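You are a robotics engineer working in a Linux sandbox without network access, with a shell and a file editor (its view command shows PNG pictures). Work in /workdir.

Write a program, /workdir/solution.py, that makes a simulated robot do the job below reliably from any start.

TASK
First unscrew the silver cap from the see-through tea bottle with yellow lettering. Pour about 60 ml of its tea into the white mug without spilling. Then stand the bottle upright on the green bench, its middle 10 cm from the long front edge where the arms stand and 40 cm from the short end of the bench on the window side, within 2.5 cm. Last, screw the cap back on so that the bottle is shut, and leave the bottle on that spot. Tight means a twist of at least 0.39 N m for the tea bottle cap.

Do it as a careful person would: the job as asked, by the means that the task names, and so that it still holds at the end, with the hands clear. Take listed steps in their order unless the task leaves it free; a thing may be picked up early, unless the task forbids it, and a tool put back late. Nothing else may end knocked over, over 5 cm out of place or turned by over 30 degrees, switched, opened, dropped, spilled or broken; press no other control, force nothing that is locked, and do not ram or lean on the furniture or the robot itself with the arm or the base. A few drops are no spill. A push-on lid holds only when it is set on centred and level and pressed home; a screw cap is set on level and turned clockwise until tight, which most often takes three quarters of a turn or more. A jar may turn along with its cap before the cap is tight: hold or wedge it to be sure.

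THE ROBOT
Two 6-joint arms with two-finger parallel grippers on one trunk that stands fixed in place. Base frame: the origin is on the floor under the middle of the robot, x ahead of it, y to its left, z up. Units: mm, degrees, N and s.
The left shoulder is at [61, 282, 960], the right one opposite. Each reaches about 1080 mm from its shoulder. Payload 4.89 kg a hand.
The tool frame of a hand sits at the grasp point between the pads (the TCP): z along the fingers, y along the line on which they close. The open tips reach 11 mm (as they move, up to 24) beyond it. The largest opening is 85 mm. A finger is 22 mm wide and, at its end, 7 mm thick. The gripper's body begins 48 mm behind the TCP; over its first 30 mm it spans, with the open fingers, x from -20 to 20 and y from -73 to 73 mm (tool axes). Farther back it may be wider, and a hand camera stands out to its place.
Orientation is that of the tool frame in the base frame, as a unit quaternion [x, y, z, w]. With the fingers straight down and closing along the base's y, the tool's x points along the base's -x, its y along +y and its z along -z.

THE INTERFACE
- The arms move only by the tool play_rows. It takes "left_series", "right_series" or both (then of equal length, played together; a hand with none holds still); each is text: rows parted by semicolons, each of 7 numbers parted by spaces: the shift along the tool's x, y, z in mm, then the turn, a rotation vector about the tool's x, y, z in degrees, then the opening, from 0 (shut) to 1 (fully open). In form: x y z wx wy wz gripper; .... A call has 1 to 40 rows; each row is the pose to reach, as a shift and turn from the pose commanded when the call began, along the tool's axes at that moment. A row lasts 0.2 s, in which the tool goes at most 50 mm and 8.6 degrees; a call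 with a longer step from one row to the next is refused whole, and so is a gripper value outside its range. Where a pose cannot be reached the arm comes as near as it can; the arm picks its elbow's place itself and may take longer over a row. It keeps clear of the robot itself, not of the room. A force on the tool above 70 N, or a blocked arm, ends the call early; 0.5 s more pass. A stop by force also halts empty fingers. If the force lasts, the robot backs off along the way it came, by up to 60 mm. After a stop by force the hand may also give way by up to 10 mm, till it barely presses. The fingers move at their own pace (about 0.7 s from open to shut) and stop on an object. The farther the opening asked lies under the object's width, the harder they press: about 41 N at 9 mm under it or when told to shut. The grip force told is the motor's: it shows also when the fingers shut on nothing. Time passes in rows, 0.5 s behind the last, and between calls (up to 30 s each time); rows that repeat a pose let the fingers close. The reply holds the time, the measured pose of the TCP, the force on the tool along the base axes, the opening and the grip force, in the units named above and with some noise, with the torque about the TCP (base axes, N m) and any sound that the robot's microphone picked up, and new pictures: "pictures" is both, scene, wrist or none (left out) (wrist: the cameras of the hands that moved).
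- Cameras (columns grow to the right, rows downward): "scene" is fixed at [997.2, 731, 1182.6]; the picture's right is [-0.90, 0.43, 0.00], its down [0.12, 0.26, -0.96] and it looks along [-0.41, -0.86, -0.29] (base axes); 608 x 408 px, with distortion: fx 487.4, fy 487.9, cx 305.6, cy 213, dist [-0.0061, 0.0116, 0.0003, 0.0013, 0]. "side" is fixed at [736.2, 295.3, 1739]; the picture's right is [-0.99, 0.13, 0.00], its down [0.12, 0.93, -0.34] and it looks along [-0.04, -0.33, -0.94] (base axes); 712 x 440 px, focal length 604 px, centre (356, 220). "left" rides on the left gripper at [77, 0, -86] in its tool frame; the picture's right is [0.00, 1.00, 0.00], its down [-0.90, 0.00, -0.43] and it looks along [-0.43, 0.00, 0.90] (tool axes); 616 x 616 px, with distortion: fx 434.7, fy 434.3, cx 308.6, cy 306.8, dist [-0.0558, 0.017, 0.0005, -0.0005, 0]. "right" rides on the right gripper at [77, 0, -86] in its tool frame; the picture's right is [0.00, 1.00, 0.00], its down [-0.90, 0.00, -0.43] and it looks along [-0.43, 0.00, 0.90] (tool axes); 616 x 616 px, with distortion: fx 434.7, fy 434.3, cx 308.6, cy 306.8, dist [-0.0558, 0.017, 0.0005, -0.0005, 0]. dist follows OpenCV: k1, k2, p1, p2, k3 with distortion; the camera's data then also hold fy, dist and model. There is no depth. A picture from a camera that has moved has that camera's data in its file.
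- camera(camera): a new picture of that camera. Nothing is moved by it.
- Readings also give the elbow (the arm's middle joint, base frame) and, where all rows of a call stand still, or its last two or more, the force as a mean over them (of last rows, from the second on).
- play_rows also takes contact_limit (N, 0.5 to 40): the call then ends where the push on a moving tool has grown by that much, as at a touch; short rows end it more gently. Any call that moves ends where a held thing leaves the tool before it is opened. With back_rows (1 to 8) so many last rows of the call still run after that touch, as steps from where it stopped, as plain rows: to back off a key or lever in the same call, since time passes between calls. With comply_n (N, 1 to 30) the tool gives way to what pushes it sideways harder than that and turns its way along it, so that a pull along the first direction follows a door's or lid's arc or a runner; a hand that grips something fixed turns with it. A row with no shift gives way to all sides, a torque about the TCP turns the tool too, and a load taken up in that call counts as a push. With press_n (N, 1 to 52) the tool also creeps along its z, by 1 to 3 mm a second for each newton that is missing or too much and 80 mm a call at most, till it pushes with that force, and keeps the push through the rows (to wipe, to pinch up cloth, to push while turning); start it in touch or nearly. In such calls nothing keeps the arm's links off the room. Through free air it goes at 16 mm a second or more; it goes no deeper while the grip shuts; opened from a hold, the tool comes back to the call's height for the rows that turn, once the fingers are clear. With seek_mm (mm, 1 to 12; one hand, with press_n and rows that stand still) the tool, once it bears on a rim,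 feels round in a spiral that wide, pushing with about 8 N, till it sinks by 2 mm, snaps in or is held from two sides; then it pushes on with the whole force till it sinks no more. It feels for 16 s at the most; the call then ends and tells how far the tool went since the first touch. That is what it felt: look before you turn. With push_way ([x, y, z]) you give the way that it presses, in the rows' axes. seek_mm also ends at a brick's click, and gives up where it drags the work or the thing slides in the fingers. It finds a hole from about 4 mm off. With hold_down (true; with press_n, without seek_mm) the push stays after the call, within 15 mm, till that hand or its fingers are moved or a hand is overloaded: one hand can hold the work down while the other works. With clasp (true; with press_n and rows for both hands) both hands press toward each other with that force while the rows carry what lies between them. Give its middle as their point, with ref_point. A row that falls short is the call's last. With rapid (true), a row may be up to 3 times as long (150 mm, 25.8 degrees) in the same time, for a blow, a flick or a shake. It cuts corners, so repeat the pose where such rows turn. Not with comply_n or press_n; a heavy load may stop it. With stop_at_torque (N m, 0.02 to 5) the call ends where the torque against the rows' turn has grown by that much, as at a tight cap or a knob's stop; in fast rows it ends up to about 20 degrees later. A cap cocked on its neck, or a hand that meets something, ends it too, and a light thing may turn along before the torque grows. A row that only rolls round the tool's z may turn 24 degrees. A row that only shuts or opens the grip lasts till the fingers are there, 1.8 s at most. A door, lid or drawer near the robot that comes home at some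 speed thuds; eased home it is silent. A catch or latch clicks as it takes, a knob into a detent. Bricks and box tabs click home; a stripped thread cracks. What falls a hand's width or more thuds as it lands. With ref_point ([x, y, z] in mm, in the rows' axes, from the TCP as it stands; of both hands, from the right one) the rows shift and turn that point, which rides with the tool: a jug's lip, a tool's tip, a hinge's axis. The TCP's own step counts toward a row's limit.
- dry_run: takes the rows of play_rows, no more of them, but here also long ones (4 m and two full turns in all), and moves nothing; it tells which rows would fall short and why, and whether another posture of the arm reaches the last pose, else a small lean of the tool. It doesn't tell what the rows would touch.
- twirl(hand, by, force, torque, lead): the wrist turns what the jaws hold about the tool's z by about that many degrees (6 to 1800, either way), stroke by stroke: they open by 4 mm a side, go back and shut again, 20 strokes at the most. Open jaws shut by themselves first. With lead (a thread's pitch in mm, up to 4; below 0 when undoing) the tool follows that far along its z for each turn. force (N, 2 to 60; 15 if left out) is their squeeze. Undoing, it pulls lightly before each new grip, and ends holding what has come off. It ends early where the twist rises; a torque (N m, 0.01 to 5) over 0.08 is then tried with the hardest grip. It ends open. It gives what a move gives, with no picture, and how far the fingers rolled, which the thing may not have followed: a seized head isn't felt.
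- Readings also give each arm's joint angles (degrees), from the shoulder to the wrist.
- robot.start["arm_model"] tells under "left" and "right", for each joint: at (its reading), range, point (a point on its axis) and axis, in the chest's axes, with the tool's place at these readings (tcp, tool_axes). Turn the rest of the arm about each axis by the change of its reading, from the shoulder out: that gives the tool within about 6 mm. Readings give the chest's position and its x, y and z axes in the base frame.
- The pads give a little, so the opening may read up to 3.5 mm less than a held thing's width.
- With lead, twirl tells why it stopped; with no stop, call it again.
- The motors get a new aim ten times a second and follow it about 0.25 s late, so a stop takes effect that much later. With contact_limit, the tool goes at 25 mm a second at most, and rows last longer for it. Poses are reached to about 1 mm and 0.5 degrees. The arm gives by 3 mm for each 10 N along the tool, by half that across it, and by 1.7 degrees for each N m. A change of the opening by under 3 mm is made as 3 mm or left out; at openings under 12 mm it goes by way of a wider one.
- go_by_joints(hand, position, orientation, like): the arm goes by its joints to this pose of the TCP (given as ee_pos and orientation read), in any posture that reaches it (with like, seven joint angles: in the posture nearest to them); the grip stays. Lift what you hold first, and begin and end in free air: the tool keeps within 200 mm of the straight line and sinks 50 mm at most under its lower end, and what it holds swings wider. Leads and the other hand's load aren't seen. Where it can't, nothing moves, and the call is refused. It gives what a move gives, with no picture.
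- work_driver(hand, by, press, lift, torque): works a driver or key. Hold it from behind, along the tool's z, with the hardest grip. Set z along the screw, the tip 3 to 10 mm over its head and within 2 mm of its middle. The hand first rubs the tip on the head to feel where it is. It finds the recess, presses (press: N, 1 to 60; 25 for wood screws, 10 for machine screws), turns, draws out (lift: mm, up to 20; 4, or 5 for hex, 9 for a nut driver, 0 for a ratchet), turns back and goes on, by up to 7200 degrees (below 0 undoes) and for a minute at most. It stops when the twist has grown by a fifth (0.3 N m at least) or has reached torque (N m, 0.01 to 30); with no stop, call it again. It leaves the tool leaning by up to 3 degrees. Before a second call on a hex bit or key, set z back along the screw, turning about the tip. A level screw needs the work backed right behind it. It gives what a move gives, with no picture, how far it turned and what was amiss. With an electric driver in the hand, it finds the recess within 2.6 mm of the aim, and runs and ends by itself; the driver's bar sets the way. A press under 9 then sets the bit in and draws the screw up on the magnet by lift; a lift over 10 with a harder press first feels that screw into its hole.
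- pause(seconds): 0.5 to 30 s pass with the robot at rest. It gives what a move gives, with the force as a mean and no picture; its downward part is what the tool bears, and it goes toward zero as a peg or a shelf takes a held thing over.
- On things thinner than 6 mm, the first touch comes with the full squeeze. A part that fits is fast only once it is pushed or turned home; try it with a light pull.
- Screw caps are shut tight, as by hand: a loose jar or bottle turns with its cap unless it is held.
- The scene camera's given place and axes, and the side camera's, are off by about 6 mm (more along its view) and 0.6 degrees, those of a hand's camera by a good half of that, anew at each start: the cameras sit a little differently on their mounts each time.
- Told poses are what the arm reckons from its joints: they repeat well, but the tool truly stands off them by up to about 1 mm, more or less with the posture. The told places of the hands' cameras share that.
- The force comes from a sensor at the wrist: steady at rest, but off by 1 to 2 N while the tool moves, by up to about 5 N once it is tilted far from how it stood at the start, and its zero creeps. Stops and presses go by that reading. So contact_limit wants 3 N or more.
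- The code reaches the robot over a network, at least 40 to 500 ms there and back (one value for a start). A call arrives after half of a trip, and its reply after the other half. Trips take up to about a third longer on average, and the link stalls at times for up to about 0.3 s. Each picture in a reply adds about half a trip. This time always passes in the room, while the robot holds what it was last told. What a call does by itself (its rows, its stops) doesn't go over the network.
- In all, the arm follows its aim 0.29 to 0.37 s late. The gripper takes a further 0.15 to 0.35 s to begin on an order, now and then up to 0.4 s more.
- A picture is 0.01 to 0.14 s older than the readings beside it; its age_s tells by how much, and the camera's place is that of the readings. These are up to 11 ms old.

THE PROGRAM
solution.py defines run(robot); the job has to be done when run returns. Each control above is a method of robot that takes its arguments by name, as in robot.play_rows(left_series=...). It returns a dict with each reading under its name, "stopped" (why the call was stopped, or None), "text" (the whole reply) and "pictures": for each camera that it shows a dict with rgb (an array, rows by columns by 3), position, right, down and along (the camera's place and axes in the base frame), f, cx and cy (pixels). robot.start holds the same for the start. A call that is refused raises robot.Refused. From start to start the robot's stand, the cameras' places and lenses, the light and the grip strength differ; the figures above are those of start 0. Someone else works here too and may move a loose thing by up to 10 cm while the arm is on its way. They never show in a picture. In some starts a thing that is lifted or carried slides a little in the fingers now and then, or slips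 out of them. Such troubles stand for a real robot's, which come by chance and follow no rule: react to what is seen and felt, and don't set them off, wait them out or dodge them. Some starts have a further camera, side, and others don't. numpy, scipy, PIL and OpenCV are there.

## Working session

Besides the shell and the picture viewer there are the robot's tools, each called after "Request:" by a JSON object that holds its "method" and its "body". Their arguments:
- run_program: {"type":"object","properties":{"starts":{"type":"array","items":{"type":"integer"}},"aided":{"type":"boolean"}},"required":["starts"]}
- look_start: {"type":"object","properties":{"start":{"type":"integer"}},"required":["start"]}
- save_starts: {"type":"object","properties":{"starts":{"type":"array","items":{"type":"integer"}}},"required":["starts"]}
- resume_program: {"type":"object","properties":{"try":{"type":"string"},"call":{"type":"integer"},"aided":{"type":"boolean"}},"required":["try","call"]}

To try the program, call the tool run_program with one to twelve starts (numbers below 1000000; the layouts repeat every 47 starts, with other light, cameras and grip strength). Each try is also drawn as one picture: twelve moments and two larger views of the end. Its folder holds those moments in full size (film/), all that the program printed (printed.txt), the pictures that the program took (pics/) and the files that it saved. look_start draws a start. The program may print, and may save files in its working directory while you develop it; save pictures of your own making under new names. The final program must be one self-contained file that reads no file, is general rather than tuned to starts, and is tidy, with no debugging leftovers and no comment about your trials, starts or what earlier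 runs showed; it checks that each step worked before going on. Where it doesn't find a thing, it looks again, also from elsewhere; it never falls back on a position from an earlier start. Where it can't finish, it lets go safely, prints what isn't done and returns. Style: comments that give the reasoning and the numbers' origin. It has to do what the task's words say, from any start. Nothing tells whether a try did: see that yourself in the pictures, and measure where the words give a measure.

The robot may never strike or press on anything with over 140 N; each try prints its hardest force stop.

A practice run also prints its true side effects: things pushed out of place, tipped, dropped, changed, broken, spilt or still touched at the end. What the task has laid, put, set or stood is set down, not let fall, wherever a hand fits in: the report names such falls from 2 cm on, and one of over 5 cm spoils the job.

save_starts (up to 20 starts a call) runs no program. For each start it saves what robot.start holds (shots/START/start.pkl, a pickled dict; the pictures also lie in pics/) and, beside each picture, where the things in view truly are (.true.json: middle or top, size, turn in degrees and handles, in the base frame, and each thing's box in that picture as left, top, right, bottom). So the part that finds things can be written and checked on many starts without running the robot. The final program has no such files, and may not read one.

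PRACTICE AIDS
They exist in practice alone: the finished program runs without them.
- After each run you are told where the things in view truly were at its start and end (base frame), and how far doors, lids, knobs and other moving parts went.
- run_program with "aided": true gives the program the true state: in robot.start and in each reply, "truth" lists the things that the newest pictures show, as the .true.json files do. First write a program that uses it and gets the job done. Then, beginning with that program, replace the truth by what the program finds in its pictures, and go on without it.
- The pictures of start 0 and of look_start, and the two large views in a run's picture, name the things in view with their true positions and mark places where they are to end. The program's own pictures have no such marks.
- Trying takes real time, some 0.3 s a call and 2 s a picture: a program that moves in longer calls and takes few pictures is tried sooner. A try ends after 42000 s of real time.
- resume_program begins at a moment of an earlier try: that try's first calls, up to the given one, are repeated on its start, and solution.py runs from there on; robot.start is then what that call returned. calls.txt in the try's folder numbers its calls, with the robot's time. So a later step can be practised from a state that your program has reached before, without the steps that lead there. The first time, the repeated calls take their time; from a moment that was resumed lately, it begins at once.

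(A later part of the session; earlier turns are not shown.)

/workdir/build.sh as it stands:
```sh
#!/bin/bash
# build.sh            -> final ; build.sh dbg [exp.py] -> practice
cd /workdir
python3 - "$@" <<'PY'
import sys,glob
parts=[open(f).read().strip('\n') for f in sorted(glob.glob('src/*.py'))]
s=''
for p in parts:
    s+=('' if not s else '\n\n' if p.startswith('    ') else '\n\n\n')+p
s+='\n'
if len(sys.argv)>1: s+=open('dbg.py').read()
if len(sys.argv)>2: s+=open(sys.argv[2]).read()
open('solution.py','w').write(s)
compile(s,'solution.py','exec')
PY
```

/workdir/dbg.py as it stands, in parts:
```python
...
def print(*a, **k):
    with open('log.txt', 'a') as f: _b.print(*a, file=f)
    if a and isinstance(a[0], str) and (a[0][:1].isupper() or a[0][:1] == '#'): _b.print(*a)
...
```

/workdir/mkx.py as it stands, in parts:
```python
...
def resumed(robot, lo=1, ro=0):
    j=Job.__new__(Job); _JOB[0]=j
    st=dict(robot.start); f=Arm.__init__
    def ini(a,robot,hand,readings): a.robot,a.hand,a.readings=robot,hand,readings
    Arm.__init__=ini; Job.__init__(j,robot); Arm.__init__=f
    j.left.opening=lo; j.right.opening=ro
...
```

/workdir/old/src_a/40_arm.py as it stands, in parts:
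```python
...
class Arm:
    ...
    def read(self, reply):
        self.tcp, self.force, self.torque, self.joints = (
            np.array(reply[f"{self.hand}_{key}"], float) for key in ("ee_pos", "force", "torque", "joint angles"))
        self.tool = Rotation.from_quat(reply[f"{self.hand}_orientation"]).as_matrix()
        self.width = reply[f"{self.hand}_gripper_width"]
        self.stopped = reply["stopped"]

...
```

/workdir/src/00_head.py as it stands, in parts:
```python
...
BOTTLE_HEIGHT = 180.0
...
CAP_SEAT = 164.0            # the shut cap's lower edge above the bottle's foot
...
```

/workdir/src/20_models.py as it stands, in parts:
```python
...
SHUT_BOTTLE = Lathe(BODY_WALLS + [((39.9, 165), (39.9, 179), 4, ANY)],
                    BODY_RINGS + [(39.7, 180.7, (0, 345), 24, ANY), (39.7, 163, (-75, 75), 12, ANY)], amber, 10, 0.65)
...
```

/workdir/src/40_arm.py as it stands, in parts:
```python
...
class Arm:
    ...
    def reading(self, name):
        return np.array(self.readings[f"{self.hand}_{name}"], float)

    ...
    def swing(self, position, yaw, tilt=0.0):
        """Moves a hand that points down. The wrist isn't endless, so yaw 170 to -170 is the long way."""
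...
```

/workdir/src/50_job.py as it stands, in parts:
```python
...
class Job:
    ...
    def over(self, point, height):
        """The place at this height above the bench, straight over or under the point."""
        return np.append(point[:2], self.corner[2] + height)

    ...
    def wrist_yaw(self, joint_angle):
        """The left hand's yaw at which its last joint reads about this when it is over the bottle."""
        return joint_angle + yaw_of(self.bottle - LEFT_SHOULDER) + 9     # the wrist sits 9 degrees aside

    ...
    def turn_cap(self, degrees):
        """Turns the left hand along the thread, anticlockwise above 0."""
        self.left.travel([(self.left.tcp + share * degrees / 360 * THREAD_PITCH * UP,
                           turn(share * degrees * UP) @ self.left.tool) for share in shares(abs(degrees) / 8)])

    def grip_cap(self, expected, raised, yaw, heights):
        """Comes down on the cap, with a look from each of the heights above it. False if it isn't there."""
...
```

View /workdir/v/m037.png

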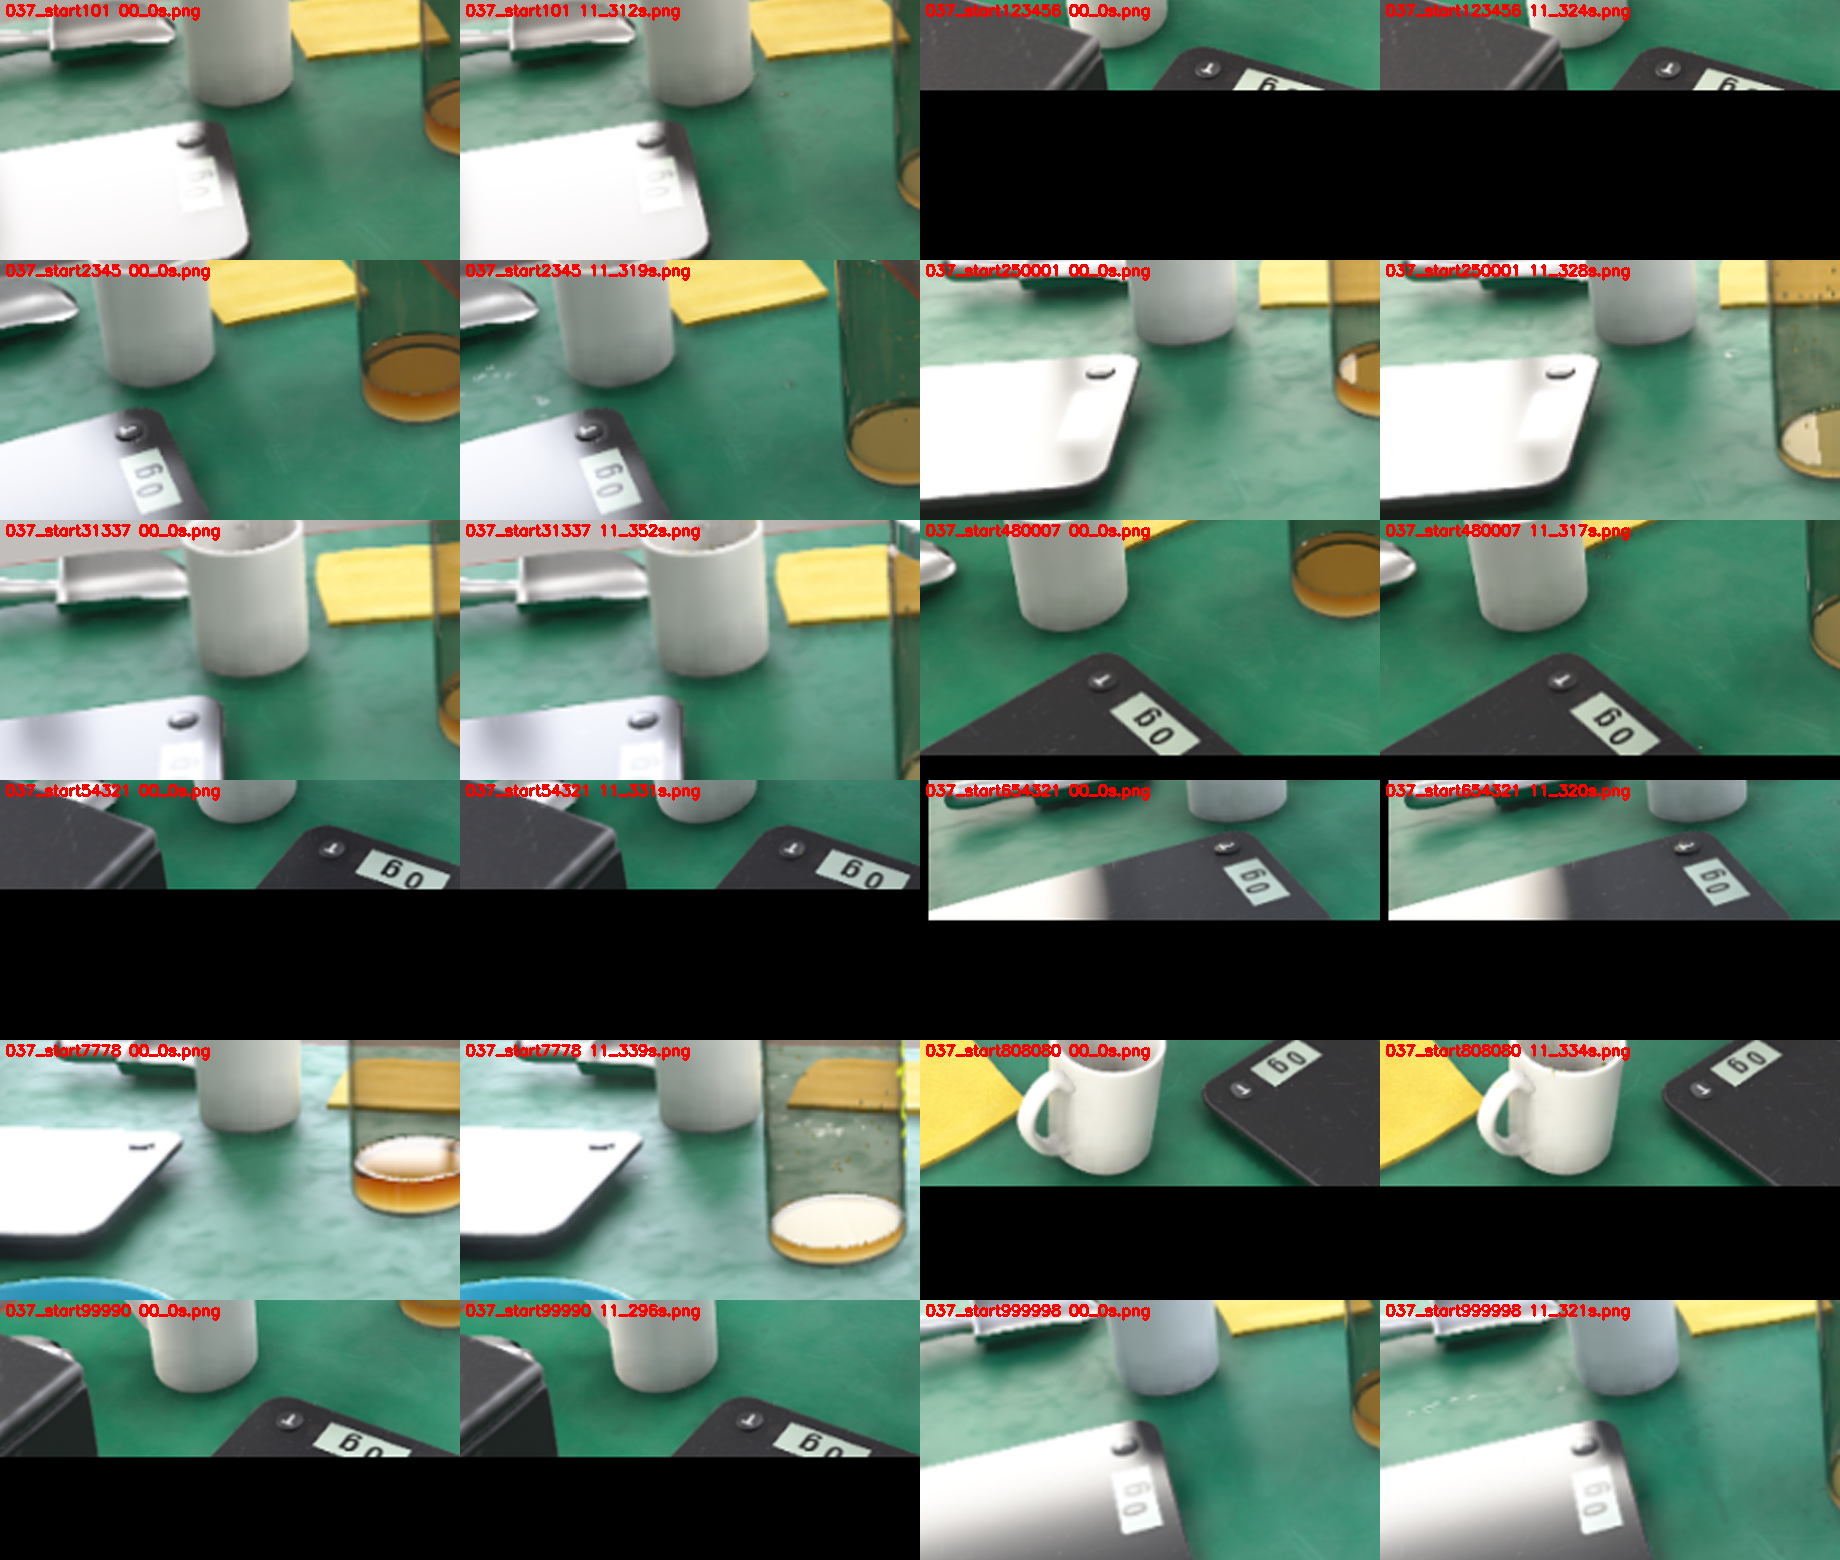

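View /workdir/v/c9.png

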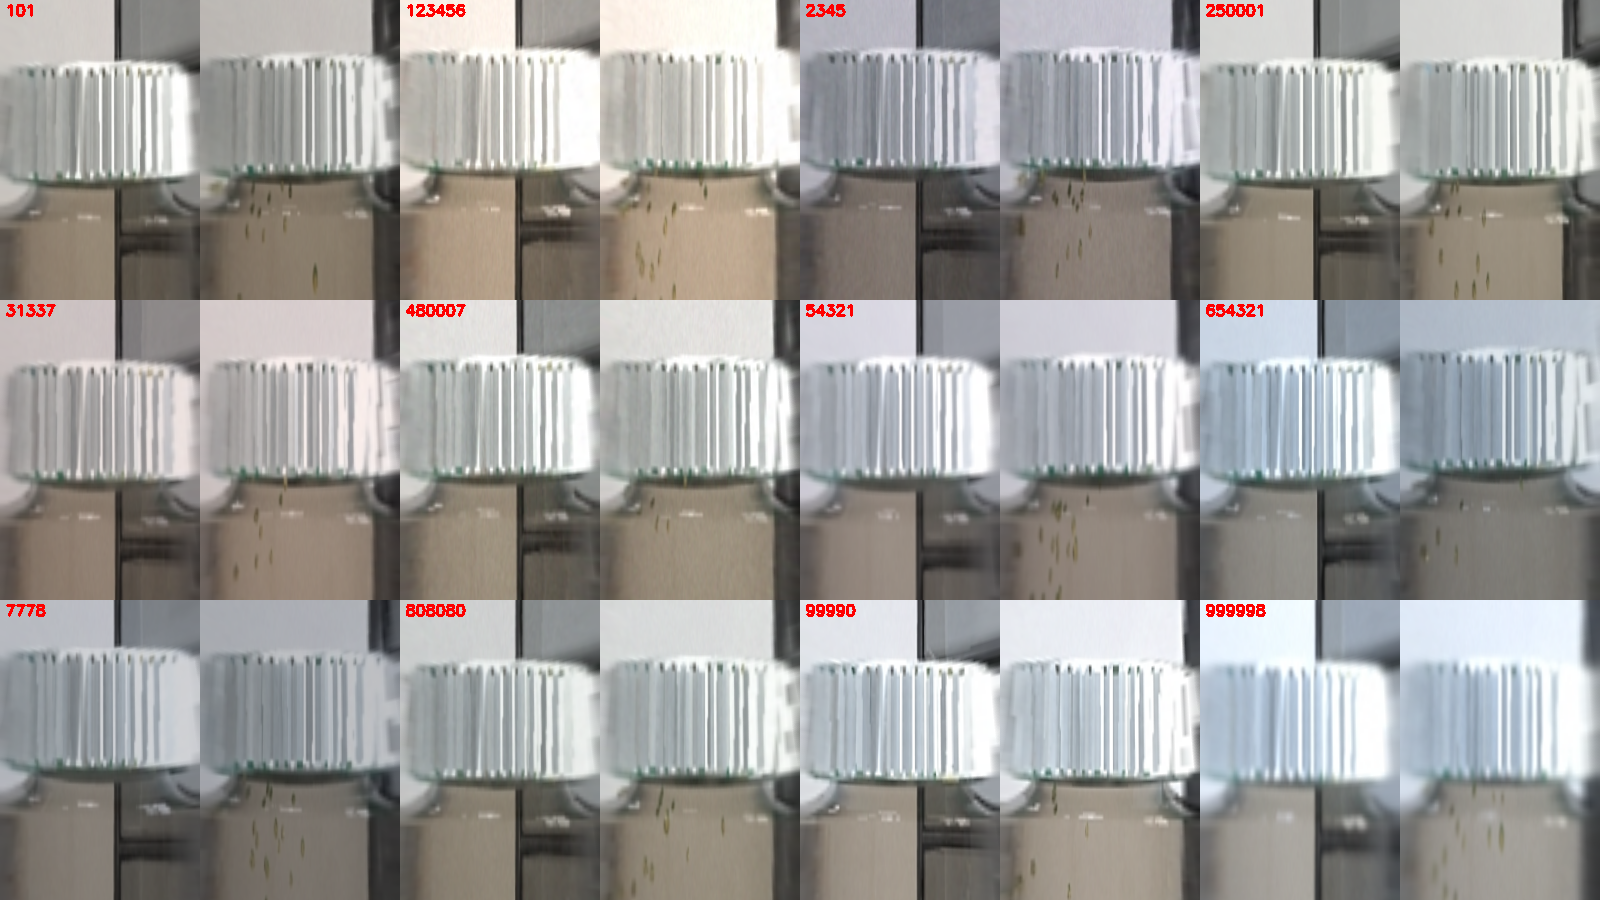

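```bash
cd /workdir && cat mkx.py; cat xt.py | head -40; ls runs/036_start41/*.pkl | tail -8; grep -nE "^>|p_2[5-9]|p_3" runs/036_start41/log.txt | cut -c1-120 | tail -22; tail -22 runs/036_start41/calls.txt | cut -c1-140
```

```text
# mkx.py PKL exp.py : builds solution.py = src + dbg + resumed(state of PKL) + exp
import sys,pickle,subprocess,numpy as np
d=pickle.load(open(sys.argv[1],'rb'))
def lit(x):
    if isinstance(x,np.ndarray): return 'np.array(%r)'%x.tolist()
    if isinstance(x,tuple): return '('+','.join(lit(a) for a in x)+')'
    return repr(None if x is None else bool(x) if isinstance(x,(bool,np.bool_)) else float(x))
s='''
def resumed(robot, lo=1, ro=0):
    j=Job.__new__(Job); _JOB[0]=j
    st=dict(robot.start); f=Arm.__init__
    def ini(a,robot,hand,readings): a.robot,a.hand,a.readings=robot,hand,readings
    Arm.__init__=ini; Job.__init__(j,robot); Arm.__init__=f
    j.left.opening=lo; j.right.opening=ro
'''
for h in('left','right'): s+=f'    j.{h}.camera_place,j.{h}.camera_axes={lit(tuple(d["rig"][h]))}\n'
for k,v in {**d['state'],'corner':d['corner'],'bench_axes':d['bench_axes']}.items(): s+=f'    j.{k}={lit(v)}\n'
s+=f'    j.shape={d["shape"]}; j.goal=j.on_bench(*SPOT)\n    return j,j.left,j.right,j.robot\n'
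open('_x.py','w').write(s+open(sys.argv[2]).read())
subprocess.run(['./build.sh','dbg','_x.py'],check=True)
def once(cls, name, fn):
    """the first call of cls.name goes to fn(original, self, *args)"""
    f=getattr(cls,name); done=[]
    def g(self,*a,**k):
        if done: return f(self,*a,**k)
        done.append(1); print('### staged in',name); return fn(f,self,*a,**k)
    setattr(cls,name,g)
def stage_bottle_moved(d):
    def fn(f,j):
        j.hold_bottle(); old=j.bottle.copy(); j.lift_bottle(); j.stand_bottle(old+[*d,0]); j.bottle=old; f(j)
    once(Job,'open_bottle',fn)
def stage_cap_slips_on_neck():
    def fn(f,j):
        L=j.left; L.move(j.over(L.tcp,215)+[2,0,0],pace=5); L.grip(1); L.grip(0); raise Trouble('staged: cap slipped')
    once(Job,'lay_cap',fn)
def carry_with_left(j,src,dst,top,yaw=0):
    L=j.left; L.swing(j.over(src,280),yaw); L.move(j.over(src,top+40),pace=15); L.move(j.over(src,top),pace=4); L.grip(0); L.move(j.over(src,top+15),pace=4); L.move(j.over(dst,top+15),pace=8); L.feel(j.over(dst,top-5)); L.grip(1); L.move(j.over(dst,280),pace=10)
def stage_mug_moved(d):
    def fn(f,j):
        m=j.seek(MUG,'mug',((240,260),)); carry_with_left(j,m,m+[*d,0],75,-90); f(j)
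    once(Job,'pour',fn)
def stage_mug_fake(d):
    def fn(f,j,t): j.mug=j.mug+[*d,0]; return f(j,t)
    once(Job,'pour_down_to',fn)
def stage_cap_moved_during_pour(d):
    f0=Job.pour_down_to
    def g(j,t):
        r=f0(j,t)
        if r:
            Job.pour_down_to=f0; old=j.cap.copy(); carry_with_left(j,old,j.goal+[*d,0],18,-100)
        return r
    Job.pour_down_to=g
def stage_bottle_slips():
    def fn(f,j):
        j.stand_by(); j.bottle_aloft=True; R=j.right; R.move(R.tcp+20*UP,pace=6); R.grip(1); R.opening=0; R.follow([(R.tcp,R.tool)]*6); j.readings['right_gripper_width']=0.; raise Trouble('staged: bottle slipped')
    once(Job,'lift_bottle',fn)
def stage_cap_drops_near(d):
    def fn(f,j):
        L=j.left; p=j.over(j.goal+[*d,0],CAP_CARRY); L.move(p); L.move(j.over(p,140),pace=10); L.grip(1); L.grip(0); raise Trouble('staged: cap dropped')
    once(Job,'seat_cap',fn)
runs/036_start41/p_24_left_seek.pkl
runs/036_start41/p_25_left_grip_cap.pkl
runs/036_start41/p_26_left_grip_cap.pkl
runs/036_start41/p_27_left_grip_cap.pkl
runs/036_start41/p_28_left_cap_in_hand.pkl
runs/036_start41/p_29_left_cap_in_hand.pkl
runs/036_start41/p_30_left_grip_cap.pkl
runs/036_start41/p_31_right_finish.pkl
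1:> get_ready 0.0 call 0
10:> unscrew 43.4 call 33
15:> lay_cap 82.4 call 51
18:> lift_bottle 112.0 call 62
19:> pour_down_to 119.0 call 65 92.06542597722796
28:> stand_bottle 164.3 call 79 [749.3  50.  761.2]
43:> fetch_cap 217.4 call 110
45:   p_25_left_grip_cap 228.4 CAP [834.5 155.2 759.2] q 0.98 
46:   p_26_left_grip_cap 231.4 CAP [834.1 155.2 759. ] q 1.00 
47:   p_27_left_grip_cap 234.3 CAP [834.5 155.2 759.2] q 1.00 
48:> seat_cap 244.6 call 127
49:   p_28_left_cap_in_hand 254.6 held CAP mid [-0.5  0.1  9.7] axis [  0.5   0.3 -89.4] q 0.99 
51:   p_29_left_cap_in_hand 279.5 held CAP mid [-0.7  0.1  9.6] axis [  1.4   0.5 -88.5] q 1.00 
52:   p_30_left_grip_cap 287.0 CAP [751.2  51.  926.8] q 1.00 
53:> tighten 292.3 call 143
57:   p_31_right_finish 337.7 SHUT_BOTTLE [750.6  49.7 760.7] q 0.93 
155 306.6 s play_rows
156 307.8 s play_rows
157 309.0 s play_rows
158 310.2 s play_rows
159 311.3 s play_rows
160 312.5 s play_rows
161 313.8 s play_rows
162 314.9 s play_rows
163 316.1 s play_rows
164 317.3 s play_rows
165 318.3 s play_rows
166 319.5 s play_rows
167 320.5 s play_rows
168 322.8 s play_rows
169 324.6 s play_rows
170 325.8 s play_rows
171 330.0 s play_rows
172 332.2 s play_rows
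173 334.3 s play_rows
174 336.5 s play_rows
175 337.7 s pause
176 337.9 s camera
```

```bash
cd /workdir && cat > x20.py <<'E'
def run(robot):
    j,L,R,r=resumed(robot,1,0)
    j.shape=SHUT_BOTTLE
    yaw=j.wrist_yaw(-100)
    L.swing(j.over(j.bottle,BOTTLE_HEIGHT+90),yaw)
    print('Grip', j.grip_cap(j.bottle,CAP_SEAT,yaw,(65,30)))
    z=L.reading('torque')[2]; out=[]
    for i in range(24):
        j.turn_cap(1.0 if i<18 else 4); out.append('%.0f:%.2f'%(L.reading('joint angles')[6],L.reading('torque')[2]-z))
    print('Undo',' '.join(out))
E
python3 mkx.py runs/036_start41/p_30_left_grip_cap.pkl x20.py
```

```text
(no output)
```

Request:
{"method": "resume_program", "body": {"try": "036_start41", "call": 171}}

```text
start 41: the program ran to its end; ended at 368 s after 33 calls; force stops 0; side effects: bottle is still touched; bottle cap is still touched; picture: runs/038_start41/film.png
truly, at the start (base frame, mm): tea bottle middle [740.0, -20.0, 850.0], turned -90.0 degrees; mug middle [890.0, -168.0, 807.0], turned -90.0 degrees; right bench end top [780.0, 40.0, 760.0], turned -90.0 degrees; tea bottle cap middle [740.0, -20.0, 933.0], turned -90.0 degrees; power bank middle [705.0, 270.0, 771.0], turned -98.0 degrees; earphone middle [743.0, 362.0, 767.0], turned -85.0 degrees; used blue glove middle [817.0, 370.0, 813.0]; earphone cord middle [811.0, 262.0, 761.0]; teal scrap pail middle [814.0, 374.0, 813.0], turned -90.0 degrees
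truly, at the end (base frame, mm): tea bottle middle [751.0, 51.0, 850.0], turned -88.0 degrees; mug middle [890.0, -168.0, 807.0], turned -90.0 degrees; right bench end top [780.0, 40.0, 760.0], turned -90.0 degrees; tea bottle cap middle [751.0, 51.0, 934.0], turned 24.0 degrees; parts scale tare button middle [934.0, -45.0, 779.0], slid to -0.0 (shut 0.0, open 2.0); earphone jack middle [916.0, 200.0, 763.0], turned -90.0 degrees; earphone cord middle [811.0, 262.0, 761.0]; power bank middle [705.0, 270.0, 771.0], turned -98.0 degrees; parts scale middle [1020.0, 10.0, 769.0], turned -90.0 degrees; microfibre cloth middle [779.0, -228.0, 763.0], its own corners [[720.0, -165.0, 765.0], [719.0, -281.0, 765.0], [834.0, -290.0, 763.0], [836.0, -173.0, 763.0]], 100% lying open; used blue glove middle [817.0, 370.0, 813.0]; teal scrap pail middle [814.0, 374.0, 813.0], turned -90.0 degrees; parts scoop middle [1010.0, -250.0, 776.0], turned 0.0 degrees
truly, parts that move: parts scale tare button slides from 0 (shut) to 2 (open) mm: -0 at the start, -0 to -0 on the way, -0 at the end; top right parts cabinet drawer slides from 0 (shut) to 125 (open) mm: 0 at the start, 0 to 0 on the way, 0 at the end; second right parts cabinet drawer slides from 0 (shut) to 125 (open) mm: 0 at the start, 0 to 0 on the way, 0 at the end; top third parts cabinet drawer slides from 0 (shut) to 125 (open) mm: 0 at the start, 0 to 0 on the way, 0 at the end; second third parts cabinet drawer slides from 0 (shut) to 125 (open) mm: 0 at the start, 0 to 0 on the way, 0 at the end; third right parts cabinet drawer slides from 0 (shut) to 125 (open) mm: 0 at the start, 0 to 0 on the way, 0 at the end; third third parts cabinet drawer slides from 0 (shut) to 125 (open) mm: 0 at the start, 0 to 0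 on the way, 0 at the end; bottom right parts cabinet drawer slides from 0 (shut) to 125 (open) mm: 0 at the start, 0 to 0 on the way, 0 at the end
Grip True
Undo -100:-0.31 -100:-0.60 -99:-0.63 -98:-0.61 -97:-0.58 -96:-0.55 -95:-0.52 -94:-0.48 -93:-0.46 -92:-0.42 -91:-0.40 -90:-0.34 -89:-0.33 -88:-0.30 -87:-0.29 -86:-0.25 -84:-0.21 -84:-0.19 -79:-0.09 -75:-0.08 -71:-0.10 -67:-0.10 -63:-0.09 -59:-0.10
```

```bash
cd /workdir && ./build.sh && cmp solution.py old/final_v2.py && echo "identical to the tested file"; grep -nE "open\(|pickle|truth|import |log\.txt|[Ss]tart [0-9]|trial|debug|TODO" solution.py; awk 'length>118' solution.py; python3 - <<'E'
import ast,re
s=open('/workdir/solution.py').read(); t=ast.parse(s)
names={n.name for n in ast.walk(t) if isinstance(n,(ast.FunctionDef,ast.ClassDef))}|{x.id for n in t.body if isinstance(n,ast.Assign) for g in n.targets for x in ast.walk(g) if isinstance(x,ast.Name)}
print('unused:',[n for n in names if len(re.findall(r'\b'+n+r'\b',s))<2])
E
tail -22 solution.py; cat runs/037_start101/printed.txt
```

```text
identical to the tested file
7:import itertools
9:import cv2
10:import numpy as np
11:from scipy.ndimage import gaussian_filter1d, maximum_filter1d
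12:from scipy.spatial.transform import Rotation
unused: []
        return True


def run(robot):
    job = Job(robot)
    steps = [("find the bench", job.get_ready),
             ("unscrew the cap", job.open_bottle),
             ("pour the tea", job.pour),
             ("stand the bottle on its spot", job.place_bottle),
             ("screw the cap back on", job.shut_bottle),
             ("leave the bottle on its spot", job.finish)]
    for index, (name, step) in enumerate(steps):
        for _ in range(4):
            if job.attempt(step, name):
                break
            for _ in range(3):
                if job.attempt(job.let_go, "let go"):
                    break
        else:
            print("Not done: " + "; ".join(name for name, _ in steps[index:]) + ".")
            return
    print("Done.")
Poured 65 ml of 104.
The cap is tight: 0.64 N m after 264 degrees.
The shut bottle stands 0 mm from its spot.
Done.
```

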